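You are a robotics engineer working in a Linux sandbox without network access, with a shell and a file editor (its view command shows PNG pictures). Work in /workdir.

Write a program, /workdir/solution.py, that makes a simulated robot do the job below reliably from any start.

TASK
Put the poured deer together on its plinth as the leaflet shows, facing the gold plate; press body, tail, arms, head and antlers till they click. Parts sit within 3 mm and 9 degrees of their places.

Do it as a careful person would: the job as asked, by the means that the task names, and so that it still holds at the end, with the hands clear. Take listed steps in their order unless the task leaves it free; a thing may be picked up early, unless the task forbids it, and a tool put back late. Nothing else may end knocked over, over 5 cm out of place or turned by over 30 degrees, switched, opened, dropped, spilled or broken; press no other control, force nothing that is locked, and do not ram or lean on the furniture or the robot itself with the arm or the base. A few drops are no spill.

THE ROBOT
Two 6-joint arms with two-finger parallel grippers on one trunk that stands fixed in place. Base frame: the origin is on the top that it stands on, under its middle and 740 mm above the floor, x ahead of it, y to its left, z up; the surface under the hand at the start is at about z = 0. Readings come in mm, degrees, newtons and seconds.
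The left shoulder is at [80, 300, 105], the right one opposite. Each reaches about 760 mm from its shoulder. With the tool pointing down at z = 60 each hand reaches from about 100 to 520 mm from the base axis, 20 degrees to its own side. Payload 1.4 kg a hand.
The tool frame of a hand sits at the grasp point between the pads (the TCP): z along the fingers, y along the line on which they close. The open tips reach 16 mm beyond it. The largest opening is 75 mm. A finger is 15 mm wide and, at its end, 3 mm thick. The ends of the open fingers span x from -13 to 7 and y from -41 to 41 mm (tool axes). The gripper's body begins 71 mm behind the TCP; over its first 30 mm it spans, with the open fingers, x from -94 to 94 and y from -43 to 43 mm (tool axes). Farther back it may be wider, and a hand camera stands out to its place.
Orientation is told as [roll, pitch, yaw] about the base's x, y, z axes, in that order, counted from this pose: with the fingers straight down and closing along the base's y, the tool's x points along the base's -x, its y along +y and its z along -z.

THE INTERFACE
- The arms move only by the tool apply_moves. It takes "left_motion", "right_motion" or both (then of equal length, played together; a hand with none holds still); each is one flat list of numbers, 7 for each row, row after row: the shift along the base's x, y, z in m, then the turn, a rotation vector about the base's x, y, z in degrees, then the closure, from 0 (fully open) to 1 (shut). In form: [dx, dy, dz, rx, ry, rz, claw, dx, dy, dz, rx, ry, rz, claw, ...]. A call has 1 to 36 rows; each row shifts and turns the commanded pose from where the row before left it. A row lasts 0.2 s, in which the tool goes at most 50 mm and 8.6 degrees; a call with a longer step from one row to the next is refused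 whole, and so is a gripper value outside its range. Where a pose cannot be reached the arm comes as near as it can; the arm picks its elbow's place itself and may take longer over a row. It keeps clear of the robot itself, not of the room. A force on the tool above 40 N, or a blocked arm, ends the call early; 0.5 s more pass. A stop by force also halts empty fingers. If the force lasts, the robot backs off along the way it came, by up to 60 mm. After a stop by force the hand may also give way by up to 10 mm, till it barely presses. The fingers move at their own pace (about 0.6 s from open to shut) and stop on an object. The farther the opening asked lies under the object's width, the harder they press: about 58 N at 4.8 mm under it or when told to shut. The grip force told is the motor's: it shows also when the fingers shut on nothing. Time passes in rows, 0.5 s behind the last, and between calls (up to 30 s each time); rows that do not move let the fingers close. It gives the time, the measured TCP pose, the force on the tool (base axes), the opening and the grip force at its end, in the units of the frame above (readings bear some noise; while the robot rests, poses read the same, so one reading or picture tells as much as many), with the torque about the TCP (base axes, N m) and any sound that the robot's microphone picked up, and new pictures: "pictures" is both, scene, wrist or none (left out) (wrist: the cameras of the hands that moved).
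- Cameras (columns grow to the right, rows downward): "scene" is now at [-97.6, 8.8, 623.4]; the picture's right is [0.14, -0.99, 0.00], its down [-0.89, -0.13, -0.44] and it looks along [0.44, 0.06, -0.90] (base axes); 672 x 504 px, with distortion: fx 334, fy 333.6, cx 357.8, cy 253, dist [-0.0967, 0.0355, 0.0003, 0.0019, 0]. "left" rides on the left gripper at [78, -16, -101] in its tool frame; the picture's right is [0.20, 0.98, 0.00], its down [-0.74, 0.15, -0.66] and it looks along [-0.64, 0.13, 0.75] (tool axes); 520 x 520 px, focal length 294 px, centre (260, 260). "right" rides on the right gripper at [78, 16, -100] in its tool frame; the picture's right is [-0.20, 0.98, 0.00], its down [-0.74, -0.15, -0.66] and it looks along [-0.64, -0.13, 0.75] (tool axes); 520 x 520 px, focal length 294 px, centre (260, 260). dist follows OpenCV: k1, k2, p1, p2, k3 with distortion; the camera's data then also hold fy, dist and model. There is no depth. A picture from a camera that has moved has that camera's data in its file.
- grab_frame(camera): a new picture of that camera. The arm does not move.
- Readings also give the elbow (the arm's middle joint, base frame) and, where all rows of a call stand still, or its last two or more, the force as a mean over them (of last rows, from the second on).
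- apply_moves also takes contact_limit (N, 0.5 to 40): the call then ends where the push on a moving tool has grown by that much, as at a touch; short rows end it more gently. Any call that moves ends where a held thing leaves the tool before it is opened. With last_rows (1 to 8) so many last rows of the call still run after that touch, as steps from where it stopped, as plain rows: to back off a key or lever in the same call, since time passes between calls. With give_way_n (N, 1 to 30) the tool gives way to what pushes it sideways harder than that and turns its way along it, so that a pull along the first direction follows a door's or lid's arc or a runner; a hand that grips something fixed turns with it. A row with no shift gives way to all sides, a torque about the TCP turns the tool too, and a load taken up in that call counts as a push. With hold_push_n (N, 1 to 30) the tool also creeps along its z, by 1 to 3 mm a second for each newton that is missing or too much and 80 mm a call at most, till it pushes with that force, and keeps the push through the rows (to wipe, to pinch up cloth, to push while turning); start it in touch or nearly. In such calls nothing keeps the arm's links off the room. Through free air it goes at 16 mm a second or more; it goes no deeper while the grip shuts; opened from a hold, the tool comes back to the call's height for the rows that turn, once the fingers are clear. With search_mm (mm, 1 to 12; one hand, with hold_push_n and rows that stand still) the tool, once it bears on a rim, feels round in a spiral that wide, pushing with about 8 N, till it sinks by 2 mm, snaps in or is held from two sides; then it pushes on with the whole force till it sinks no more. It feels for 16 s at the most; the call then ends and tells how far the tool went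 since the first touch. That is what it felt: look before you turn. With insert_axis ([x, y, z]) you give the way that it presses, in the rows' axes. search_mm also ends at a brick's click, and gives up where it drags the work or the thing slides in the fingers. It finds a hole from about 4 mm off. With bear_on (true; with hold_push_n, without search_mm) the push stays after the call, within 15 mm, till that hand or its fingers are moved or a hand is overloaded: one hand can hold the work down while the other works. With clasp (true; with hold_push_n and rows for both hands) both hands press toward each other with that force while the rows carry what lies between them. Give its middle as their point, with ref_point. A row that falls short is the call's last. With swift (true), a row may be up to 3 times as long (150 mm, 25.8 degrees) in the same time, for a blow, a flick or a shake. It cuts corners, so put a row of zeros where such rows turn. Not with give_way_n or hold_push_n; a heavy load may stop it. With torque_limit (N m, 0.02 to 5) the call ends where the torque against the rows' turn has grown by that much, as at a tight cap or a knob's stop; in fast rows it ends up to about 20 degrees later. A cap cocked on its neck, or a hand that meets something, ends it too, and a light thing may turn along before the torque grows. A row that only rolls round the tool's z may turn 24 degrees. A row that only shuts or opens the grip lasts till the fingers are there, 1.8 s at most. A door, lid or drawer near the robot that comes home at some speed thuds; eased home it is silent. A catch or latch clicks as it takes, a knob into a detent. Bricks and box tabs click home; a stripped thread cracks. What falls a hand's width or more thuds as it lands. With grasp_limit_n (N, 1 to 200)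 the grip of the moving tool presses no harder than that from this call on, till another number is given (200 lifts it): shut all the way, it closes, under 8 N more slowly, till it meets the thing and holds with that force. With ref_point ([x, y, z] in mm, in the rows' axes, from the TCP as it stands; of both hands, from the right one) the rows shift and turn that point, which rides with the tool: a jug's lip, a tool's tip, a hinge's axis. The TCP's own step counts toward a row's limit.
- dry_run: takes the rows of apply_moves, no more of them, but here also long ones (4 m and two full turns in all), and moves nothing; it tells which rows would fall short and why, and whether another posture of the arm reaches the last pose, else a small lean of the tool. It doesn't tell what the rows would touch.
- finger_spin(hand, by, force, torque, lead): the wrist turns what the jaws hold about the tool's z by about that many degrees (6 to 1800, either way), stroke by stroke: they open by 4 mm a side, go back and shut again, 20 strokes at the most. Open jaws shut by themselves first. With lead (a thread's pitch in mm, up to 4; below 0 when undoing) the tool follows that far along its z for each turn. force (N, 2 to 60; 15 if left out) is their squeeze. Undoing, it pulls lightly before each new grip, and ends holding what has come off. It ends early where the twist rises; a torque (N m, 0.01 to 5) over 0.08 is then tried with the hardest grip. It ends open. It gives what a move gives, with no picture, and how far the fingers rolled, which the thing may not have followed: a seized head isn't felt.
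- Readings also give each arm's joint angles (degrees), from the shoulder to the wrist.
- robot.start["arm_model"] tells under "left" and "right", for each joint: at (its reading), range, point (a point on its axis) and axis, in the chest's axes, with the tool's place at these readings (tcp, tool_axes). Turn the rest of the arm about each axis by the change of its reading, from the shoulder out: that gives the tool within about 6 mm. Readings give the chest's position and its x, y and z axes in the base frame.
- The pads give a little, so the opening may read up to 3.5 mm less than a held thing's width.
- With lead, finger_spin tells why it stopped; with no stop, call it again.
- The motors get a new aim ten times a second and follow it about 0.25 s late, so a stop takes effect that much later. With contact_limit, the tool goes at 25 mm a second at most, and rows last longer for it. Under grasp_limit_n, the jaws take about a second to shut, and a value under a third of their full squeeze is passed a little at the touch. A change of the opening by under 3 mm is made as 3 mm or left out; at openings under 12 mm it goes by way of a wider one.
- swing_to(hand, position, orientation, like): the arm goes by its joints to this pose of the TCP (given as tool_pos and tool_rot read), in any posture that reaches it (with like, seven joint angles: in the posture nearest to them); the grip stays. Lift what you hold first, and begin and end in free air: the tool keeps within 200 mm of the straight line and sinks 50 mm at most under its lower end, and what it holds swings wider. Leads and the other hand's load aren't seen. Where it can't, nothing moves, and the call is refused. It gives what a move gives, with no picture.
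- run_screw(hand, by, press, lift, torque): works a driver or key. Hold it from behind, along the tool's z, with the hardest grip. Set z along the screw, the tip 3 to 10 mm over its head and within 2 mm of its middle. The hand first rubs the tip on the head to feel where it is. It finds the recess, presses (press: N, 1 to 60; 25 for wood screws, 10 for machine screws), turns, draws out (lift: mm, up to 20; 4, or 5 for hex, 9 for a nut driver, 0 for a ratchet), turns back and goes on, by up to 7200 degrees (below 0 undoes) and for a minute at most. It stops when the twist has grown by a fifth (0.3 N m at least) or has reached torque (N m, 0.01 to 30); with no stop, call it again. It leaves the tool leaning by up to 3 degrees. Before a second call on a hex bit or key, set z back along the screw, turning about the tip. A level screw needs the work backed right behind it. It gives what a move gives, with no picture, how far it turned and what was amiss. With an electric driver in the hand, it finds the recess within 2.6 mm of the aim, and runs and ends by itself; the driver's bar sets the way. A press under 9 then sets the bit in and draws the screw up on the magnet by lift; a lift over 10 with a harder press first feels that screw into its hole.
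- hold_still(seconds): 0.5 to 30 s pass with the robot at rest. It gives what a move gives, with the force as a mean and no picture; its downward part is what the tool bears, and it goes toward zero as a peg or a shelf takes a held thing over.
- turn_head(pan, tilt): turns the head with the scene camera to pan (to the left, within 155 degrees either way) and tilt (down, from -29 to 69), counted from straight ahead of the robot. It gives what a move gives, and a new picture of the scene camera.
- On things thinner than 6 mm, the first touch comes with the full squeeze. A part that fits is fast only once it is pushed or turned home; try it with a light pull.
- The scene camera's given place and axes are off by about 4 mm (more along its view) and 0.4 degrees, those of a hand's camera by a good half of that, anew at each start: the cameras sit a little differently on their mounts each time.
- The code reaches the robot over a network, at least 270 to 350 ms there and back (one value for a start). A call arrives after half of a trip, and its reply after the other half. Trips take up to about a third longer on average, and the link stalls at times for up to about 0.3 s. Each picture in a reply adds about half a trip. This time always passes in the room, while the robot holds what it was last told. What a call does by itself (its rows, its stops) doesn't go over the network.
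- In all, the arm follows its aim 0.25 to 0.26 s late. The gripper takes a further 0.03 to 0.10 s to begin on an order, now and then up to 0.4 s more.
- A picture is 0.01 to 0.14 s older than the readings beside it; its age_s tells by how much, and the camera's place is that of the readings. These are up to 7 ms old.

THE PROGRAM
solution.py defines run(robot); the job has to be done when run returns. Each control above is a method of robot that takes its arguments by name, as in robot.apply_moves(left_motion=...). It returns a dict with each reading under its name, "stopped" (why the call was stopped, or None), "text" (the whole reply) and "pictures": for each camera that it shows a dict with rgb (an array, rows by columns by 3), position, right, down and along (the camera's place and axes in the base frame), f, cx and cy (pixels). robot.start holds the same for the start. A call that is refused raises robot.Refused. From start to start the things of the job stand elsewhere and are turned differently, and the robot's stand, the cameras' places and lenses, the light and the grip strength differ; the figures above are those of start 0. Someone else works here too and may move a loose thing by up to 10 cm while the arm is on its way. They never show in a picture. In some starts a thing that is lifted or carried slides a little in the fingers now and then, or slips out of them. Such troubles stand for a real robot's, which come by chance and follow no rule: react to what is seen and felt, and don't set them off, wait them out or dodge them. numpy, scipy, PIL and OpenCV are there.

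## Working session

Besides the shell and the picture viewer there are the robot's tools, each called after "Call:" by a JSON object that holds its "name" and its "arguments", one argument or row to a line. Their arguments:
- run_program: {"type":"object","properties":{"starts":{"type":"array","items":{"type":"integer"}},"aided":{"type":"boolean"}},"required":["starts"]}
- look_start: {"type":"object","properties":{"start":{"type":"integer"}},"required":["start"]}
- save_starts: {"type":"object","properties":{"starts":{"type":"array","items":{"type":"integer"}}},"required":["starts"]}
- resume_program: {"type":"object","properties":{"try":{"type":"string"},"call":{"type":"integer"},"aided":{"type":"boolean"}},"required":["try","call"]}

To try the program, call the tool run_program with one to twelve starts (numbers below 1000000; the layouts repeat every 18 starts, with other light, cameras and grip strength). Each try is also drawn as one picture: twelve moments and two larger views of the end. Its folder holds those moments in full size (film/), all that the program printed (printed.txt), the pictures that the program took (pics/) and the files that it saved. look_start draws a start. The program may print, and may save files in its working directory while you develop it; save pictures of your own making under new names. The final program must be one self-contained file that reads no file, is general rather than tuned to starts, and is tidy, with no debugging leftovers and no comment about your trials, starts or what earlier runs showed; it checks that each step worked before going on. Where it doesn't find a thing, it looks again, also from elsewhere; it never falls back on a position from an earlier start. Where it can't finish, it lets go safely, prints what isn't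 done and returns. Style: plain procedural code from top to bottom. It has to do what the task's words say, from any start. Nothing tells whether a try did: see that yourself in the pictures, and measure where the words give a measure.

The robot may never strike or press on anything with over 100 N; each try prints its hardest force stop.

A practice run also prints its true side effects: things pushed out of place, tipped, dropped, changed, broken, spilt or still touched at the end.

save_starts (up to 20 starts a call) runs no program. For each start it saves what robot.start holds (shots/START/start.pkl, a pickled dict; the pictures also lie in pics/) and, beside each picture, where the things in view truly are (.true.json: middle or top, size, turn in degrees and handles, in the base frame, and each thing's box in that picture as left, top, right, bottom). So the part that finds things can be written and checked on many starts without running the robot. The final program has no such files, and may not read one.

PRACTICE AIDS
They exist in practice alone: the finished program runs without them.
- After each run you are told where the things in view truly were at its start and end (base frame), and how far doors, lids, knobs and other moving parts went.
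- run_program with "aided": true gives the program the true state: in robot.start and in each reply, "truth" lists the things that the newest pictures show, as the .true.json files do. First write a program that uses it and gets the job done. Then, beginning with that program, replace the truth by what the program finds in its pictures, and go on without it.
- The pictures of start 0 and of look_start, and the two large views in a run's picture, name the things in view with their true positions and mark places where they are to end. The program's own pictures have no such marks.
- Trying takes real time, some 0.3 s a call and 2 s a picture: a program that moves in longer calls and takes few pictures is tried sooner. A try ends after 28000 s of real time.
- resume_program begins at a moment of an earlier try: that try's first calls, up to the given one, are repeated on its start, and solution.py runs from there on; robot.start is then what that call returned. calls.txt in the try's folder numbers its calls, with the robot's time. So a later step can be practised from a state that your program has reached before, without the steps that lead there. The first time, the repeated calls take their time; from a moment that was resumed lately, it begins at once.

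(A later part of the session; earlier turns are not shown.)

```bash
cd /workdir; wc src/*.py dev/*.py; cat src/10_geometry.py src/15_kinematics.py src/20_shapes.py
```

```text
   116    433   3312 src/10_geometry.py
    85    623   4127 src/15_kinematics.py
   162   1085   7432 src/20_shapes.py
   192   1256   9570 src/30_vision.py
   229   1239  10010 src/40_belief.py
   120    732   6033 src/50_room.py
   146   1044   8731 src/52_finding.py
    63    470   3299 src/55_grasps.py
   173   1205   9566 src/60_plans.py
    56    233   3588 dev/ba.py
     4     11    229 dev/base.py
    25     83   1623 dev/carve.py
    24     69   1444 dev/carve2.py
    24     87   1319 dev/col.py
    13     38    642 dev/crop.py
    25     58   1093 dev/e1.py
    24     80   1274 dev/e2.py
    23     60   1574 dev/e3.py
    21     52   1377 dev/e4.py
    25     74   1706 dev/e5.py
    25     76   1716 dev/e5b.py
    14     34    671 dev/err1.py
    33    111   2451 dev/err2.py
    60    249   3959 dev/fing.py
    17     44   1154 dev/fit1.py
    29    151   2008 dev/fit2.py
    19     60   1187 dev/k1.py
    37    140   1813 dev/lib0.py
    18     59    820 dev/mont.py
    29     87   1538 dev/mv0.py
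    40    117   3667 dev/shapes.py
    22     85   1332 dev/stats.py
    19     55   1010 dev/t1.py
    19     45    987 dev/t2.py
    13     22    683 dev/t3.py
    14     87   1206 dev/tfind.py
    13     53    678 dev/tile.py
    50    195   2956 dev/util.py
  2021  10602 107785 total
from functools import cache
from itertools import product

import cv2
import numpy as np
from scipy.ndimage import map_coordinates
from scipy.spatial import ConvexHull
from scipy.spatial.transform import Rotation

# ---------------------------------------------------------------- geometry
# Lengths are in mm and angles in degrees. A pose is a 4 x 4 matrix.

UP = np.array([0.0, 0.0, 1.0])


def unit(v):
    return np.asarray(v, float) / np.linalg.norm(v)


def turn(vector):
    """The rotation matrix of a rotation vector."""
    return cv2.Rodrigues(np.radians(np.asarray(vector, float)))[0]


def turn_vector(R):
    return Rotation.from_matrix(R[:3, :3]).as_rotvec(degrees=True)


def frame(at=(0, 0, 0), R=np.eye(3)):
    T = np.eye(4)
    T[:3, :3], T[:3, 3] = R, at
    return T


def standing(x, y, z=0.0, yaw=0.0):
    return frame((x, y, z), turn((0, 0, yaw)))


def inverse(T):
    return frame(-T[:3, :3].T @ T[:3, 3], T[:3, :3].T)


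def apply(T, points):
    return np.asarray(points, float) @ T[:3, :3].T + T[:3, 3]


def nudged(T, step):
    """T shifted by step[:3] and turned about its own origin by step[3:], in the outer axes."""
    T = T.copy()
    T[..., :3, 3] += step[:3]
    T[..., :3, :3] = turn(step[3:6]) @ T[..., :3, :3]
    return T


def raised(T, height):
    return frame((0, 0, height)) @ T


def backed(T, length):
    return T @ frame((0, 0, -length))


def difference(A, B):
    """The step that nudges B onto A."""
    return np.r_[A[:3, 3] - B[:3, 3], turn_vector(A[:3, :3] @ B[:3, :3].T)]


def heading(v):
    return np.degrees(np.arctan2(v[1], v[0]))


def wrapped(angle):
    return (angle + 180) % 360 - 180


def angle_between(a, b):
    return np.degrees(np.arccos(np.clip(unit(a) @ unit(b), -1, 1)))


# ---------------------------------------------------------------- convex solids


def ring(z, a, b=None, at=(0, 0), n=48):
    t = np.arange(n) * 2 * np.pi / n
    return np.c_[at[0] + a * np.cos(t), at[1] + (b or a) * np.sin(t), np.full(n, z)]


def loft(*rings, at=(0, 0), n=48):
    """A solid through level ellipses, each given as (z, half width[, half depth])."""
    return np.vstack([ring(*r, at=at, n=n) for r in rings])


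def egg(centre, radii, lean=(0, 0, 0), lowest=-88):
    t = np.radians(np.linspace(lowest, 88, 17))
    ball = loft(*zip(np.sin(t), np.cos(t)), n=24)
    return (ball * radii) @ turn(lean).T + centre


def oblong(z, a, b, at=(0, 0)):
    return np.array([(at[0] + i * a, at[1] + j * b, z) for i, j in ((1, 1), (-1, 1), (-1, -1), (1, -1))])


def block(*levels, at=(0, 0)):
    """A solid through level rectangles, each given as (z, half width, half depth)."""
    return np.vstack([oblong(*level, at=at) for level in levels])


def make_shape(solids, marks=()):
    """solids: (colour, corners) of convex pieces; marks: (colour, outline) of spots that face upward."""
    pieces, first = [], 0
    for is_solid, group in ((True, solids), (False, marks)):
        for colour, corners in group:
            planes = np.unique(ConvexHull(corners).equations.round(4), axis=0) if is_solid else None
            pieces.append({"colour": colour, "index": np.arange(first, first + len(corners)), "planes": planes})
            first += len(corners)
    return {"pieces": pieces, "corners": np.vstack([c for _, c in (*solids, *marks)])}
# ---------------------------------------------------------------- the robot's arms

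HANDS = ("left", "right")
SIDE = {"left": 1, "right": -1}
FINGERS_DOWN = np.diag([-1.0, 1.0, -1.0])
SHOULDER_OUT, UPPER_ARM, FOREARM, FOREARM_BEND, WRIST_LINK = 20.1, 264.0, 252.0, 13.73, 73.6
WRIST_IN_TOOL = np.array([-44.0, 0.0, -166.5])
JOINT_LOW = np.array([-148.0, -88, 2, -88, 2, -118])
JOINT_HIGH = np.array([173.0, 118, 175, 88, 178, 118])


def other(hand):
    return "right" if hand == "left" else "left"


def arm_base(hand):
    return np.array([60.0, 300.0 * SIDE[hand], 105.0])


def about(axis, degrees):
    """Rotation matrices about x, y or z (0, 1, 2), for one angle or an array of them."""
    c, s = np.cos(np.radians(degrees)), np.sin(np.radians(degrees))
    R = np.zeros(np.shape(degrees) + (3, 3))
    i, j = (axis + 1) % 3, (axis + 2) % 3
    R[..., axis, axis], R[..., i, i], R[..., j, j], R[..., j, i], R[..., i, j] = 1, c, c, s, -s
    return R


def tool_axes(azimuth, tilt):
    """Fingers tilted from straight down toward the azimuth, with the camera on the side away from it."""
    return about(2, azimuth) @ about(1, -tilt) @ FINGERS_DOWN


def arm_points(hand, q):
    """Shoulder, elbow, end of the forearm and wrist, and the tool's pose, at the joint angles q[..., 6]."""
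    q1, q2, q3, q4, q5, q6 = np.moveaxis(q, -1, 0)
    plane = about(2, -SIDE[hand] * q1)
    link = plane @ about(1, q2 + q3 + q4 - 180)
    shoulder = arm_base(hand) + SHOULDER_OUT * plane[..., 0]
    elbow = shoulder + UPPER_ARM * (plane @ about(1, q2))[..., 2]
    forearm_end = elbow + FOREARM * (plane @ about(1, q2 + q3 - FOREARM_BEND))[..., 2]
    wrist = forearm_end - WRIST_LINK * link[..., 2]
    T = np.zeros(np.shape(q1) + (4, 4))
    T[..., :3, :3] = link @ about(0, SIDE[hand] * (q5 - 90)) @ about(2, SIDE[hand] * q6) @ FINGERS_DOWN
    T[..., :3, 3] = wrist - T[..., :3, :3] @ WRIST_IN_TOOL
    T[..., 3, 3] = 1
    return np.stack([shoulder, elbow, forearm_end, wrist], -2), T


def tool_at(hand, q):
    return arm_points(hand, q)[1]


def joints_for(hand, T):
    """The joint angles for the tool poses T[..., 4, 4]; poses out of reach get an elbow angle out of range."""
    wrist = T[..., :3, 3] + T[..., :3, :3] @ WRIST_IN_TOOL - arm_base(hand)
    swing = np.degrees(np.arctan2(wrist[..., 1], wrist[..., 0]))
    M = about(2, -swing) @ T[..., :3, :3] @ FINGERS_DOWN
    pitch = np.arctan2(M[..., 0, 2], M[..., 2, 2])
    sideways = -np.degrees(np.arcsin(np.clip(M[..., 1, 2], -1, 1)))
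    roll = np.degrees(np.arctan2(M[..., 1, 0], M[..., 1, 1]))
    out = np.hypot(wrist[..., 0], wrist[..., 1]) - SHOULDER_OUT + WRIST_LINK * np.sin(pitch)
    high = wrist[..., 2] + WRIST_LINK * np.cos(pitch)
    cosine = (out ** 2 + high ** 2 - UPPER_ARM ** 2 - FOREARM ** 2) / (2 * UPPER_ARM * FOREARM)
    bend = np.arccos(np.clip(cosine, -1, 1))
    q2 = np.degrees(np.arctan2(out, high) - np.arctan2(FOREARM * np.sin(bend), UPPER_ARM + FOREARM * np.cos(bend)))
    q3 = np.degrees(bend) + FOREARM_BEND - 100 * np.maximum(cosine - 1, 0)
    side = SIDE[hand]
    return np.stack([-side * swing, q2, q3, np.degrees(pitch) + 180 - q2 - q3, 90 + side * sideways, side * roll], -1)


def joint_room(q):
    """How far the joints are from their stops; a nearly straight elbow or a sharply bent wrist counts as one."""
    low, high = np.maximum(JOINT_LOW, (-100, -70, 26, -88, 22, -118)), np.minimum(JOINT_HIGH, (125, 100, 150, 88, 158, 118))
    return np.minimum(q - low, high - q).min(-1)


def gravity_load(hand, q):
    """Roughly the torques (N m) that the arm's own weight puts on joints 2 to 5."""
    (shoulder, elbow, forearm_end, wrist), T = arm_points(hand, q)
    masses = ((1.4, (shoulder + elbow) / 2), (1.0, (elbow + forearm_end) / 2), (0.8, wrist), (0.7, wrist + 90 * T[:3, 2]))
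    across = about(2, -SIDE[hand] * q[0])[:, 1]
    axes = (across, across, across, SIDE[hand] * np.cross(across, unit(forearm_end - wrist)))
    return np.array([sum(0.0098 * m * np.cross(UP, at - joint) @ axes[i] for m, at in masses[i:])
                     for i, joint in enumerate((shoulder, elbow, forearm_end, wrist))])
# ---------------------------------------------------------------- the deer kit
# In each part's frame z is up, the deer's front is toward -y, and the face it sits on is at z = 0.

PEG = block((0, 2.5, 5), (-7, 2.5, 5), (-9, 1.5, 4))
BOTH = (-1, 1)
POSTS, POST_HEIGHT = (-84, -42, 0, 42, 84), 44


def plinth_shape():
    pins = [("steel", loft((13.6, 3), (62.2, 3), (64, 1.4), at=(17 * s, 0), n=16)) for s in BOTH]
    return make_shape([("black", loft((0, 53), (11.5, 53), (13.6, 50.9), n=96)), *pins],
                      [("gold", oblong(14.1, 16, 5.4, (0, -40.6)))])


def leg_shape():
    return make_shape([("purple", loft((0, 13.9), (2.1, 15.5), (21.2, 14.8), (36, 13.05)))], [("hole", ring(36, 3.3, n=16))])


def body_shape():
    trunk = loft((0, 30.8, 21.6), (7.1, 35.25, 24.7), (16.2, 36, 25.3), (33.4, 34.7, 24.3), (49, 32, 22.3))
    key = block((60.5, 6.1, 3.85), (71, 6.1, 3.85), (73, 4.4, 2.15))
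    return make_shape(
        [("teal", trunk), ("teal", loft((49, 9.1), (60.5, 9.1), n=24)), ("teal", key),
         ("teal", block((4.7, 8.9, 6), (15.85, 8.9, 6), at=(0, 30))), (None, egg((0, -24.6, 22), (10.5, 1.4, 8)))],
        [("hole", oblong(49, 2.65, 5.2, (24 * s, 0))) for s in BOTH] + [("hole", oblong(15.85, 5.1, 2.7, (0, 30)))])


def head_shape():
    skull = loft((0, 18.2, 11.2), (4.8, 26.2, 18.4), (13.1, 31.3, 21.9), (27.35, 31.95, 22.3), (40.6, 28.2, 19.7), (46, 23.1, 16))
    ears = [("pink", egg((36.8 * s, 2, 34.5), (10.9, 4.5, 5.5), (0, -27 * s, 0))) for s in BOTH]
    eyes = [("hole", egg((13.2 * s, -20, 29.7), (2.3, 1.3, 3.1))) for s in BOTH]
    face = [("white", egg((0, -20.75, 15.7), (12, 9.3, 8.7))), ("hole", egg((0, -29.5, 18.9), (3.8, 1.7, 2.9)))]
    return make_shape([("pink", skull), *ears, *eyes, *face], [("hole", oblong(46, 2.65, 5.15, (13 * s, 0))) for s in BOTH])


def collar_shape():
    return make_shape([("red", loft((0, 15.8), (12, 15.8))), ("brass", egg((0, -19.6, 6.2), (5.2,) * 3))])


def tail_shape():
    return make_shape([("white", egg((0, 3.8, 10.5), (9.1, 8.1, 11.5))), (None, PEG @ turn((0, 0, 90)).T)])


def arm_shape(colour):
    shoulder = egg((6.3, 0, 0), (13.1, 9.85, 11), lowest=0)
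    limb = egg((20.6, 0, -12.5), (8.8, 9.4, 22.3), (0, -14.8, 0))
    return make_shape([(colour, solid) for solid in (shoulder, limb, PEG)])


def antler_shape(colour):
    tines = [egg((x, 0, z), (4.1, 4.1, length), (0, lean, 0))
             for x, z, length, lean in ((5.2, 25.3, 19.4, 14.1), (12.7, 23.3, 10.7, 61.4), (1.1, 33.9, 8.3, -34.5))]
    return make_shape([(colour, solid) for solid in (loft((0, 7), (8, 7), (11, 4.35), n=24), *tines, PEG)])


def rack_shape():
    posts = [("wood", block((6, 9, 9), (POST_HEIGHT, 9, 9), at=(x, 0))) for x in POSTS]
    return make_shape([("wood", block((0, 105, 35), (6, 105, 35))), *posts])


def leaflet_shape():
    board = np.array([(210 * s, y, z) for s in BOTH for y, z in ((-96, 0), (55, 265), (62, 260), (-86, 0))], float)
    return make_shape([(None, board)])


SHAPES = {
    "plinth": plinth_shape(), "rack": rack_shape(), "leaflet": leaflet_shape(),
    "first leg": leg_shape(), "second leg": leg_shape(), "body": body_shape(), "tail": tail_shape(),
    "orange arm": arm_shape("orange"), "green arm": arm_shape("green"), "collar": collar_shape(), "head": head_shape(),
    "gold antler": antler_shape("gold"), "blue antler": antler_shape("blue"),
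}

# The leaflet's steps in their order: each part, what takes it, and its place on that.
PLACES = {
    "first leg": ("plinth", standing(-17, 0, 13.6)),
    "second leg": ("plinth", standing(17, 0, 13.6)),
    "body": ("plinth", standing(0, 0, 49.6)),
    "tail": ("body", standing(0, 30, 15.85)),
    "orange arm": ("body", standing(24, 0, 49)),
    "green arm": ("body", standing(-24, 0, 49, 180)),
    "collar": ("body", standing(0, 0, 49)),
    "head": ("body", standing(0, 0, 61)),
    "gold antler": ("head", standing(13, 0, 46)),
    "blue antler": ("head", standing(-13, 0, 46, 180)),
}

# How far above its place each kind of part first meets what takes it.
MOUTH = {"leg": 50.4, "body": 14.4, "tail": 9, "arm": 9, "collar": 24, "head": 12, "antler": 9}
PEGGED = ("tail", "arm", "antler")

# The ways in which each kind of thing can rest on the table, told by its direction that then points up.
RESTS = {
    "leg": [UP, (1, 0, 0.05), -UP],
    "body": [UP, (0, 1, 0), (0, -1, 0.35), (1, 0, 0), (-1, 0, 0)],
    "tail": [(0, 1, 0.1), (0, -1, 0.4), (1, 0, 0.3), (-1, 0, 0.3)],
    "arm": [(-0.13, 1, -0.08), (-0.13, -1, -0.08)],
    "collar": [UP],
    "head": [UP, (0, -1, 0), -UP, (0, 1, -0.5), (0, 1, 0.7)],
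    "antler": [(0, 1, 0.1), (0, -1, 0.1)],
}


def kind_of(name):
    return name.split()[-1]


def colour_of(name):
    return SHAPES[name]["pieces"][0]["colour"]


def middle_of(name, pose):
    corners = apply(pose, SHAPES[name]["corners"])
    return (corners.min(0) + corners.max(0)) / 2


def rest_pose(name, up):
    """A thing resting on the table over the origin, with its direction up pointing upward."""
    T = frame(R=Rotation.align_vectors([UP], [unit(up)])[0].as_matrix())
    return frame((*-middle_of(name, T)[:2], -apply(T, SHAPES[name]["corners"])[:, 2].min())) @ T


def post_poses(name):
    """The poses in which a part with a peg can stand in the rack."""
    return [standing(x, 0, POST_HEIGHT, yaw) for x in POSTS for yaw in ((0, 180) if name == "tail" else (90, -90))]


# ---------------------------------------------------------------- the gripper

# Cuts across a finger, in the tool's frame: z, front x, back x, and inner and outer y counted from the pad.
FINGER_CUTS = np.array([
    (16.2, 2.0, -2.0, 0, 1.7), (15.2, 4.65, -4.4, 0, 2.75), (6.7, 5.2, -12.65, 0, 4.3), (-9.3, 4.95, -26.9, 0.55, 7.05),
    (-24.3, 5.8, -40.6, 1.65, 12.2), (-37.3, 5.45, -53.1, 2.45, 18.1), (-49.3, 7.4, -82.6, 3.15, 22), (-64, 8, -94, 3.15, 25)])


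def finger_shape(side):
    cuts = [[(x, side * y, z) for x in (front, back) for y in (inner, outer)] for z, front, back, inner, outer in FINGER_CUTS]
    return make_shape([("black", np.array(a + b)) for a, b in zip(cuts, cuts[1:])])


def finger_balls():
    balls = []
    for z in (14.8, 11, 6.5, 1.5, -4, -10, -17, -25, -34, -45, -56):
        front, back, inner, outer = (np.interp(-z, -FINGER_CUTS[:, 0], column) for column in FINGER_CUTS.T[1:])
        radius = (outer - inner) / 2
        for x in np.linspace(front - radius, back + radius, min(6, int((front - back) / 4.5) + 1)):
            balls.append((x, inner + radius, z, radius))
    return np.array(balls)


FINGERS = {side: finger_shape(side) for side in BOTH}
PALM = make_shape([(None, block((-54, 52, 46), (-100, 52, 46), at=(-44, 0)))])
FINGER_BALLS = finger_balls()
WRIST = make_shape([(None, block((-58, 54, 48), (-86, 54, 48), at=(-44, 0))), (None, loft((-86, 48), (-215, 48), at=(-44, 0), n=12)),
                    (None, block((-88, 55, 36), (-135, 55, 36), at=(50, 0)))])


def hand_balls(hand, width):
    """Balls (x, y, z, radius) that fill the gripper and its camera, in the tool's frame."""
    fingers = [(FINGER_BALLS + (0, width / 2, 0, 0)) * (1, side, 1, 1) for side in BOTH]
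    palm = [(x, y, -70, 16) for x in (-82, -56, -30, -5) for y in (-33, -11, 11, 33)]
    camera = [(x, -SIDE[hand] * (x + 44) / 7.6, x / 5 - 126, radius) for x, radius in ((12, 9), (32, 9), (52, 9), (83, 18))]
    return np.vstack([*fingers, palm, camera, [(-44, 0, z, 42) for z in (-105, -135, -166)]])
```

```bash
cd /workdir; cat src/30_vision.py src/40_belief.py
```

```text
# ---------------------------------------------------------------- pictures

# Hue, its tolerance, and the saturations at which a pixel begins to count and counts fully.
TINTS = {
    "red": (-2, 14, 0.30, 0.55),
    "orange": (35, 17, 0.30, 0.60),
    "gold": (41, 14, 0.42, 0.65),
    "brass": (42, 17, 0.18, 0.38),
    "wood": (34, 11, 0.14, 0.28),
    "green": (118, 36, 0.07, 0.20),
    "teal": (184, 26, 0.06, 0.17),
    "blue": (230, 16, 0.25, 0.50),
    "purple": (269, 24, 0.08, 0.22),
    "pink": (-28, 24, 0.05, 0.15),
}


def make_view(picture):
    """A camera's picture, balanced so that the table comes out neutral and about 1 bright."""
    rgb = picture["rgb"].astype(np.float32) + 4
    some = rgb[::4, ::4].reshape(-1, 3)
    plain = some[(some.max(1) < 1.45 * some.min(1)) & (some.mean(1) > 90) & (some.max(1) < 250)]
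    if len(plain) < 50:
        plain = some
    level = plain.mean(1, keepdims=True)
    rgb /= (np.median(plain / level, axis=0) * np.median(level)).astype(np.float32)
    broad = cv2.medianBlur(np.clip(rgb[::8, ::8].mean(2) * 128, 0, 255).astype(np.uint8), 15)
    broad = cv2.GaussianBlur(np.maximum(broad / np.float32(128), 1), (0, 0), 3)
    rgb /= cv2.resize(broad, rgb.shape[1::-1])[..., None]
    axes = np.array([picture["right"], picture["down"], picture["along"]], float).T
    return {
        "rgb": rgb,
        "pose": frame(picture["position"], Rotation.from_matrix(axes).as_matrix()),
        "focal": np.array([picture["f"], picture.get("fy", picture["f"])]),
        "centre": np.array([picture["cx"], picture["cy"]]) - 0.5,
        "dist": picture.get("dist"),
    }


def project(view, points):
    """Pixels of points that are given in the camera's frame."""
    p = points[..., :2] / np.maximum(points[..., 2:], 1.0)
    if view["dist"] is not None:
        k1, k2, p1, p2, k3 = view["dist"]
        x, y = np.moveaxis(np.clip(p, -1.6, 1.6), -1, 0)
        r2 = x * x + y * y
        k = 1 + r2 * (k1 + r2 * (k2 + r2 * k3))
        p = np.stack([x * k + 2 * p1 * x * y + p2 * (r2 + 2 * x * x), y * k + p1 * (r2 + 2 * y * y) + 2 * p2 * x * y], -1)
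    return p * view["focal"] + view["centre"]


def pixel_ray(view, pixel):
    (fx, fy), (cx, cy) = view["focal"], view["centre"]
    K = np.array([[fx, 0, cx], [0, fy, cy], [0, 0, 1]])
    x, y = cv2.undistortPoints(np.array([[pixel]], float), K, view["dist"])[0, 0]
    return view["pose"][:3, :3] @ unit((x, y, 1))


def pixel_at_height(view, pixel, z):
    eye, ray = view["pose"][:3, 3], pixel_ray(view, pixel)
    return eye + ray * (z - eye[2]) / min(ray[2], -1e-3)


def likeness(rgb, colour):
    """How much each pixel has the colour, from 0 to 1."""
    r, g, b = np.moveaxis(rgb, -1, 0)
    top = np.maximum(np.maximum(r, g), b)
    x, y = r - (g + b) / 2, (g - b) * 0.866
    saturation = np.hypot(x, y) / (top + 0.05)
    if colour in ("black", "hole"):
        return np.clip((0.85 - top) / 0.3, 0, 1) * (1 if colour == "hole" else np.clip(4 - 10 * saturation, 0, 1))
    if colour == "white":
        return np.clip((top - 0.6) / 0.8, 0, 1) * np.clip(2.2 - 10 * saturation, 0, 1)
    hue, tolerance, faint, full = TINTS[colour]
    off = np.abs(wrapped(np.degrees(np.arctan2(y, x)) - hue))
    return np.clip((saturation - faint) / (full - faint), 0, 1) * np.clip(3 - 2 * off / tolerance, 0, 1)


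def sample(image, pixels):
    pixels = pixels.astype(np.float32)
    return cv2.remap(image, pixels[..., 0], pixels[..., 1], cv2.INTER_CUBIC, borderMode=cv2.BORDER_REPLICATE)


# ---------------------------------------------------------------- outlines of known shapes


def ray_span(planes, eye, points):
    """Where the rays from eye (0) through points (1) enter and leave a convex solid."""
    height = planes[:, :3] @ eye + planes[:, 3]
    slope = (points - eye) @ planes[:, :3].T
    t = -height / np.where(np.abs(slope) < 1e-9, 1e-9, slope)
    return np.where(slope < 0, t, 0).max(1), np.where(slope >= 0, t, 1e9).min(1)


def outlines(view, things, spacing=2.5):
    """The visible outline points of things, each given as (shape, pose in the camera's frame)."""
    size = np.array(view["rgb"].shape[1::-1])
    rows, covers = [], []
    for number, (shape, T) in enumerate(things):
        in_camera = apply(T, shape["corners"])
        pixels = project(view, in_camera)
        for piece in shape["pieces"]:
            index = piece["index"]
            low, high = pixels[index].min(0), pixels[index].max(0)
            if in_camera[index, 2].min() < 10 or (high < 0).any() or (low > size).any():
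                continue
            if piece["planes"] is not None:
                covers.append((number, piece, inverse(T), low - 4, high + 4))
            elif T[:3, 2] @ unit(in_camera[index[0]]) > -0.2:
                continue
            if piece["colour"] is None:
                continue
            a = index[cv2.convexHull(pixels[index].astype(np.float32), returnPoints=False)[:, 0]]
            b = np.roll(a, -1)
            side = pixels[b] - pixels[a]
            length = np.linalg.norm(side, axis=1) + 1e-9
            end = np.cumsum(length)
            along = np.arange(spacing / 2, end[-1], max(spacing, end[-1] / 160))
            k = np.searchsorted(end, along)
            share = 1 - (end[k] - along) / length[k]
            point = in_camera[a[k]] + (in_camera[b[k]] - in_camera[a[k]]) * share[:, None]
            normal = side[k, ::-1] * (1, -1) / length[k, None]
            rows.append((np.full(len(k), number), np.full(len(k), id(piece)), np.full(len(k), piece["colour"], "U8"),
                         a[k], b[k], share, point, normal))
    if not rows:
        return None
    names = ("thing", "piece", "colour", "a", "b", "share", "point", "normal")
    line = {name: np.concatenate(column) for name, column in zip(names, zip(*rows))}
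    pixel = line["pixel"] = project(view, line["point"])
    keep = ((pixel > 3) & (pixel < size - 4)).all(1)
    outward = np.c_[line["normal"], np.zeros(len(pixel))] * line["point"][:, 2:] / view["focal"][0]
    for number, piece, back, low, high in covers:
        near = np.flatnonzero(keep & ((pixel > low) & (pixel < high)).all(1) & (line["piece"] != id(piece)))
        if not len(near):
            continue
        for offset in (-1.5, 2.0):
            enter, leave = ray_span(piece["planes"], back[:3, 3], apply(back, line["point"][near] + offset * outward[near]))
            in_front = enter < np.where(line["colour"][near] == "hole", 0.96, 0.99)
            keep[near[(enter < leave) & (in_front | (offset > 0) & (line["colour"][near] == piece["colour"]))]] = False
    return {name: column[keep] for name, column in line.items()} if keep.any() else None


def edge_scores(view, line, reach):
    """How well each spot along each outline point's normal does as that edge."""
    steps = np.arange(-reach - 3, reach + 3.01, 0.5)
    rgb = sample(view["rgb"], line["pixel"][:, None] + line["normal"][:, None] * steps[None, :, None])
    change = rgb[:, 7:-5] - rgb[:, 5:-7]
    grey = change.mean(2)
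    strength = np.sqrt(grey ** 2 + 1.5 * ((change - grey[..., None]) ** 2).sum(2))
    fitness = np.full(strength.shape, 0.6)
    for colour in set(line["colour"]) - {"steel"}:
        rows = line["colour"] == colour
        like = likeness(rgb[rows], colour)
        inside, outside = (like[:, 1:-11] + like[:, 3:-9]) / 2, (like[:, 9:-3] + like[:, 11:-1]) / 2
        fitness[rows] = np.clip(inside - outside, 0, 1)
        if colour == "hole":
            strength[rows] = np.maximum(grey[rows], 0)
            fitness[rows] = inside * (1 - outside / 2)
    return steps[6:-6], strength, fitness


def find_edges(view, line, reach):
    """For each outline point: how far along its normal the edge lies, and how sure that is."""
    steps, strength, fitness = edge_scores(view, line, reach)
    peak = np.zeros(strength.shape, bool)
    peak[:, 1:-1] = (strength[:, 1:-1] >= strength[:, :-2]) & (strength[:, 1:-1] > strength[:, 2:])
    score = peak * np.sqrt(np.minimum(strength, 0.5)) * fitness * np.minimum(strength / 0.08, 1)
    best = np.clip((score * np.exp(-0.7 * (steps / reach) ** 2)).argmax(1), 1, len(steps) - 2)
    rows = np.arange(len(best))
    before, at, after = (strength[rows, best + i] for i in (-1, 0, 1))
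    fine = np.clip((after - before) / (2 * np.maximum(2 * at - before - after, 1e-6)), -0.5, 0.5)
    return steps[best] + 0.5 * fine, np.clip(score[rows, best] / 0.25, 0, 1)


def best_shift(view, line, radius):
    """The shift in pixels that lays the outline best on its colours, and how well it fits there (0 to 1)."""
    margin = radius + 6
    low = np.floor(line["pixel"].min(0)).astype(int) - 4
    size = np.ceil(line["pixel"].max(0)).astype(int) + 5 - low
    padded = cv2.copyMakeBorder(view["rgb"], *[margin] * 4, cv2.BORDER_CONSTANT, value=(1, 1, 1))
    (x, y), (width, height) = low + margin - radius, size + 2 * radius
    window = padded[y:y + height, x:x + width]
    score = np.zeros((2 * radius + 1,) * 2, np.float32)
    for colour in set(line["colour"]) - {"steel"}:
        rows = line["colour"] == colour
        stencil = np.zeros(size[::-1], np.float32)
        for offset in (-2.5, -1.2, 1.2, 2.5):
            x, y = np.round(line["pixel"][rows] + offset * line["normal"][rows] - low).astype(int).T
            np.add.at(stencil, (y, x), -0.5 * np.sign(offset))
        score += cv2.matchTemplate(likeness(window, colour).astype(np.float32), stencil, cv2.TM_CCORR)
    _, best, _, at = cv2.minMaxLoc(score)
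    return np.array(at) - radius, best / max((line["colour"] != "steel").sum(), 1)
# ---------------------------------------------------------------- what the robot believes
# One Kalman filter holds the errors of both arms and the poses of all things. Each thing's
# pose is kept relative to what carries it: the table, the plinth, the rack or a hand.

BASE, ZEROS, SAG, MOUNT, WOBBLE = slice(0, 6), slice(6, 12), slice(12, 16), slice(16, 22), slice(22, 28)
ARM_DOUBT = np.r_[6, 6, 4, 0.8, 0.8, 0.8, 1, 1, 1, 2.5, 2.5, 2, 0.03, 0.06, 0.3, 0.5,
                  2.2, 2.2, 2.2, 0.3, 0.3, 0.3, 0.6, 0.6, 0.5, 0.12, 0.12, 0.12]
USUAL_SAG = (0.045, 0.05, 0.5, 0.9)

things = {}
hands = {}
belief = {}


def start_belief(reply):
    things.clear()
    slots = np.arange(2 * len(ARM_DOUBT) + 6 * len(SHAPES))
    belief["mean"], belief["cov"] = np.zeros(len(slots)), np.eye(len(slots))
    for number, hand in enumerate(HANDS):
        slot = slots[number * len(ARM_DOUBT):][:len(ARM_DOUBT)]
        read = read_pose(reply, hand)
        mount = inverse(read) @ make_view(reply["pictures"][hand])["pose"]
        hands[hand] = {"slot": slot, "read": read, "looked": read, "mount": mount,
                       "width": reply[hand + "_grip_width"], "closure": 0.0}
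        belief["mean"][slot[SAG]] = USUAL_SAG
        belief["cov"][slot, slot] = ARM_DOUBT ** 2
    belief["slots"] = dict(zip(SHAPES, slots[2 * len(ARM_DOUBT):].reshape(-1, 6)))


def read_pose(reply, hand):
    R = Rotation.from_euler("xyz", reply[hand + "_tool_rot"], degrees=True).as_matrix()
    return frame(reply[hand + "_tool_pos"], R @ FINGERS_DOWN)


def bent_joints(hand, q, error):
    return error[ZEROS] + np.r_[0, error[SAG] * gravity_load(hand, q), 0]


def base_error(hand, error):
    return nudged(frame(arm_base(hand)), error[BASE]) @ frame(-arm_base(hand))


def true_tool(hand, x):
    """Where the tool is, given where it is read and the arm's errors."""
    error = x[hands[hand]["slot"]]
    q = joints_for(hand, hands[hand]["read"])
    return nudged(base_error(hand, error) @ tool_at(hand, q + bent_joints(hand, q, error)), error[WOBBLE])


def arm_error(hand):
    return belief["mean"][hands[hand]["slot"]]


def joints_at(hand, T):
    """The true joint angles at which the tool truly is at T[..., 4, 4]."""
    return joints_for(hand, inverse(base_error(hand, arm_error(hand))) @ nudged(T, -arm_error(hand)[WOBBLE]))


def reading_at(hand, q):
    """The pose that is read when the joints truly are at q."""
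    return tool_at(hand, q - bent_joints(hand, q - bent_joints(hand, q, arm_error(hand)), arm_error(hand)))


def pose_of(name, x=None):
    """The pose of a thing, of a hand's tool, or of a hand's camera, which is named (hand, "camera")."""
    x = belief["mean"] if x is None else x
    if name is None:
        return np.eye(4)
    if name in HANDS:
        return true_tool(name, x)
    if isinstance(name, tuple):
        hand = hands[name[0]]
        return true_tool(name[0], x) @ nudged(hand["mount"], x[hand["slot"]][MOUNT])
    return pose_of(things[name]["on"], x) @ nudged(things[name]["pose"], x[belief["slots"][name]])


def poses_without(*names):
    return {name: pose_of(name) for name in things if name not in names}


def slots_of(name):
    if name is None:
        return np.zeros(0, int)
    if name in HANDS or isinstance(name, tuple):
        return hands[name if name in HANDS else name[0]]["slot"]
    return np.r_[belief["slots"][name], slots_of(things[name]["on"])]


def pose_slopes(name):
    """How the pose changes with each entry of the belief: shift and turn about the base frame's origin."""
    if name in things:
        slopes = pose_slopes(things[name]["on"])
        varied = belief["slots"][name]
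    else:
        slopes = np.zeros((6, len(belief["mean"])))
        varied = slots_of(name)
    back = inverse(pose_of(name))
    for i in varied:
        x = belief["mean"].copy()
        x[i] += 0.01
        D = pose_of(name, x) @ back
        slopes[:, i] = np.r_[D[:3, 3], D[2, 1], D[0, 2], D[1, 0]] / 0.01
    return slopes


def place_thing(name, on, pose, doubt):
    """Forget what was known of a thing and put it at pose on its carrier."""
    things[name] = {**things.get(name, {}), "on": on, "pose": pose}
    slot = belief["slots"][name]
    belief["mean"][slot] = belief["cov"][slot] = belief["cov"][:, slot] = 0
    belief["cov"][slot, slot] = np.square(doubt)


def add_doubt(name, doubt):
    slot = belief["slots"][name]
    belief["cov"][slot, slot] += np.square(doubt)


def fade_wobble(hand):
    """What the model of the arm leaves unexplained changes as the arm moves on."""
    step = difference(hands[hand]["read"], hands[hand]["looked"])
    kept = 0.97 * np.exp(-np.linalg.norm(step * (1, 1, 1, 3, 3, 3)) / 150)
    slot = hands[hand]["slot"][WOBBLE]
    belief["mean"][slot] *= kept
    belief["cov"][slot] *= kept
    belief["cov"][:, slot] *= kept
    belief["cov"][slot, slot] += (1 - kept ** 2) * ARM_DOUBT[WOBBLE] ** 2
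    hands[hand]["looked"] = hands[hand]["read"]


def fingers_of(hand):
    """Shape, carrier and pose on it of a hand's fingers."""
    return [(FINGERS[side], hand, frame((0, side * hands[hand]["width"] / 2, 0))) for side in BOTH] + [(PALM, hand, np.eye(4))]


def seen_outlines(hand, view, names):
    """The outlines, in a hand's picture, of the named things and of the fingers, with everything else hiding them."""
    back = inverse(pose_of((hand, "camera")))
    items = [(SHAPES[name], name, np.eye(4)) for name in things] + fingers_of(hand) + fingers_of(other(hand))
    poses = {name: back @ pose_of(name) for name in (*things, *HANDS)}
    line = outlines(view, [(shape, poses[name] @ T) for shape, name, T in items])
    if line is None:
        return {}
    owner = np.array([name for _, name, _ in items])[line["thing"]]
    owner[(owner == hand) & (apply(inverse(poses[hand]), line["point"])[:, 2] < -40)] = ""
    return {name: {key: column[owner == name] for key, column in line.items()}
            for name in names if (owner == name).sum() >= 12}


def pixel_slopes(hand, view, points, directions, slopes):
    """How the pixels of points (camera frame) move along directions; slopes is the thing's less the camera's."""
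    camera = pose_of((hand, "camera"))
    pull = np.c_[directions, -(directions * points[:, :2]).sum(1) / points[:, 2]] * view["focal"][0] / points[:, 2:]
    pull = pull @ camera[:3, :3].T
    return np.c_[pull, np.cross(apply(camera, points), pull)] @ slopes


def absorb(prior, rows, misses):
    """Set the belief to the prior, corrected by measurements that are scaled to unit noise."""
    mean, cov = prior
    A, b = np.vstack(rows), np.concatenate(misses)
    root = np.linalg.cholesky(cov + 1e-9 * np.eye(len(mean)))
    B = A @ root
    gain = root @ np.linalg.inv(np.eye(len(mean)) + B.T @ B)
    belief["mean"] = mean + gain @ (B.T @ (b + A @ (belief["mean"] - mean)))
    belief["cov"] = gain @ root.T


def match_roughly(hand, view, name, slopes, widen):
    """Where a thing's place in the picture is in doubt, find it by its colours and pull the belief there."""
    line = seen_outlines(hand, view, [name]).get(name)
    if line is None:
        return None
    A = pixel_slopes(hand, view, np.tile(line["point"].mean(0), (2, 1)), np.eye(2), slopes)
    spread = np.sqrt(np.linalg.eigvalsh(A @ belief["cov"] @ A.T).max())
    if spread < 1.5 and not widen:
        return None
    shift, fit = best_shift(view, line, int(min(3 * spread + 4 + widen, 90)))
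    if fit < 0.25:
        return None
    absorb((belief["mean"], belief["cov"]), [A / 2], [shift / 2])
    return fit


def match_edges(views, names, slopes, prior, reaches):
    """Fit the belief to the edges in the pictures; tells for each thing the share of its outline that was met."""
    for reach in reaches:
        rows, misses, met = [], [], {}
        for hand, view in views.items():
            for name, line in seen_outlines(hand, view, names).items():
                offset, sure = find_edges(view, line, reach)
                weight = np.sqrt(sure / (1 + (offset / max(0.6, reach / 3)) ** 2))
                A = pixel_slopes(hand, view, line["point"], line["normal"], slopes[name] - slopes[hand, "camera"])
                A, b = A * weight[:, None], offset * weight
                # Blur makes a whole outline look a little fat or lean, which must not count as depth.
                damping = (1 - 1 / np.sqrt(1 + 0.3 ** 2 * weight @ weight)) / max(weight @ weight, 1e-9)
                rows.append(A - damping * np.outer(weight, weight @ A))
                misses.append(b - damping * weight * (weight @ b))
                met.setdefault(name, []).append((sure > 0.3) & (np.abs(offset) < 1.2))
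        if not rows:
            return {}
        absorb(prior, rows, misses)
    return {name: (np.concatenate(hits).mean(), len(np.concatenate(hits))) for name, hits in met.items()}


def take_in(views, names, widen=0):
    """Update the belief from hand pictures. Gives the named things whose outlines were found."""
    for hand in views:
        fade_wobble(hand)
    prior = belief["mean"].copy(), belief["cov"].copy()
    names = list(names)
    slopes = {name: pose_slopes(name) for name in (*names, *[(hand, "camera") for hand in views])}
    while names:
        for hand, view in views.items():
            lines = seen_outlines(hand, view, names)
            for name in sorted(lines, key=lambda name: -len(lines[name]["pixel"])):
                match_roughly(hand, view, name, slopes[name] - slopes[hand, "camera"], widen)
        met = match_edges(views, names, slopes, prior, (7, 5, 4, 3, 2, 2))
        missed = [name for name in met if met[name][0] < 0.45]
        if not missed:
            break
        names.remove(min(missed, key=lambda name: met[name][0]))
        belief["mean"], belief["cov"] = prior[0].copy(), prior[1].copy()
        met = {}
    for name in things:
        slot = belief["slots"][name]
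        things[name]["pose"] = nudged(things[name]["pose"], belief["mean"][slot])
        belief["mean"][slot] = 0
    return met
```

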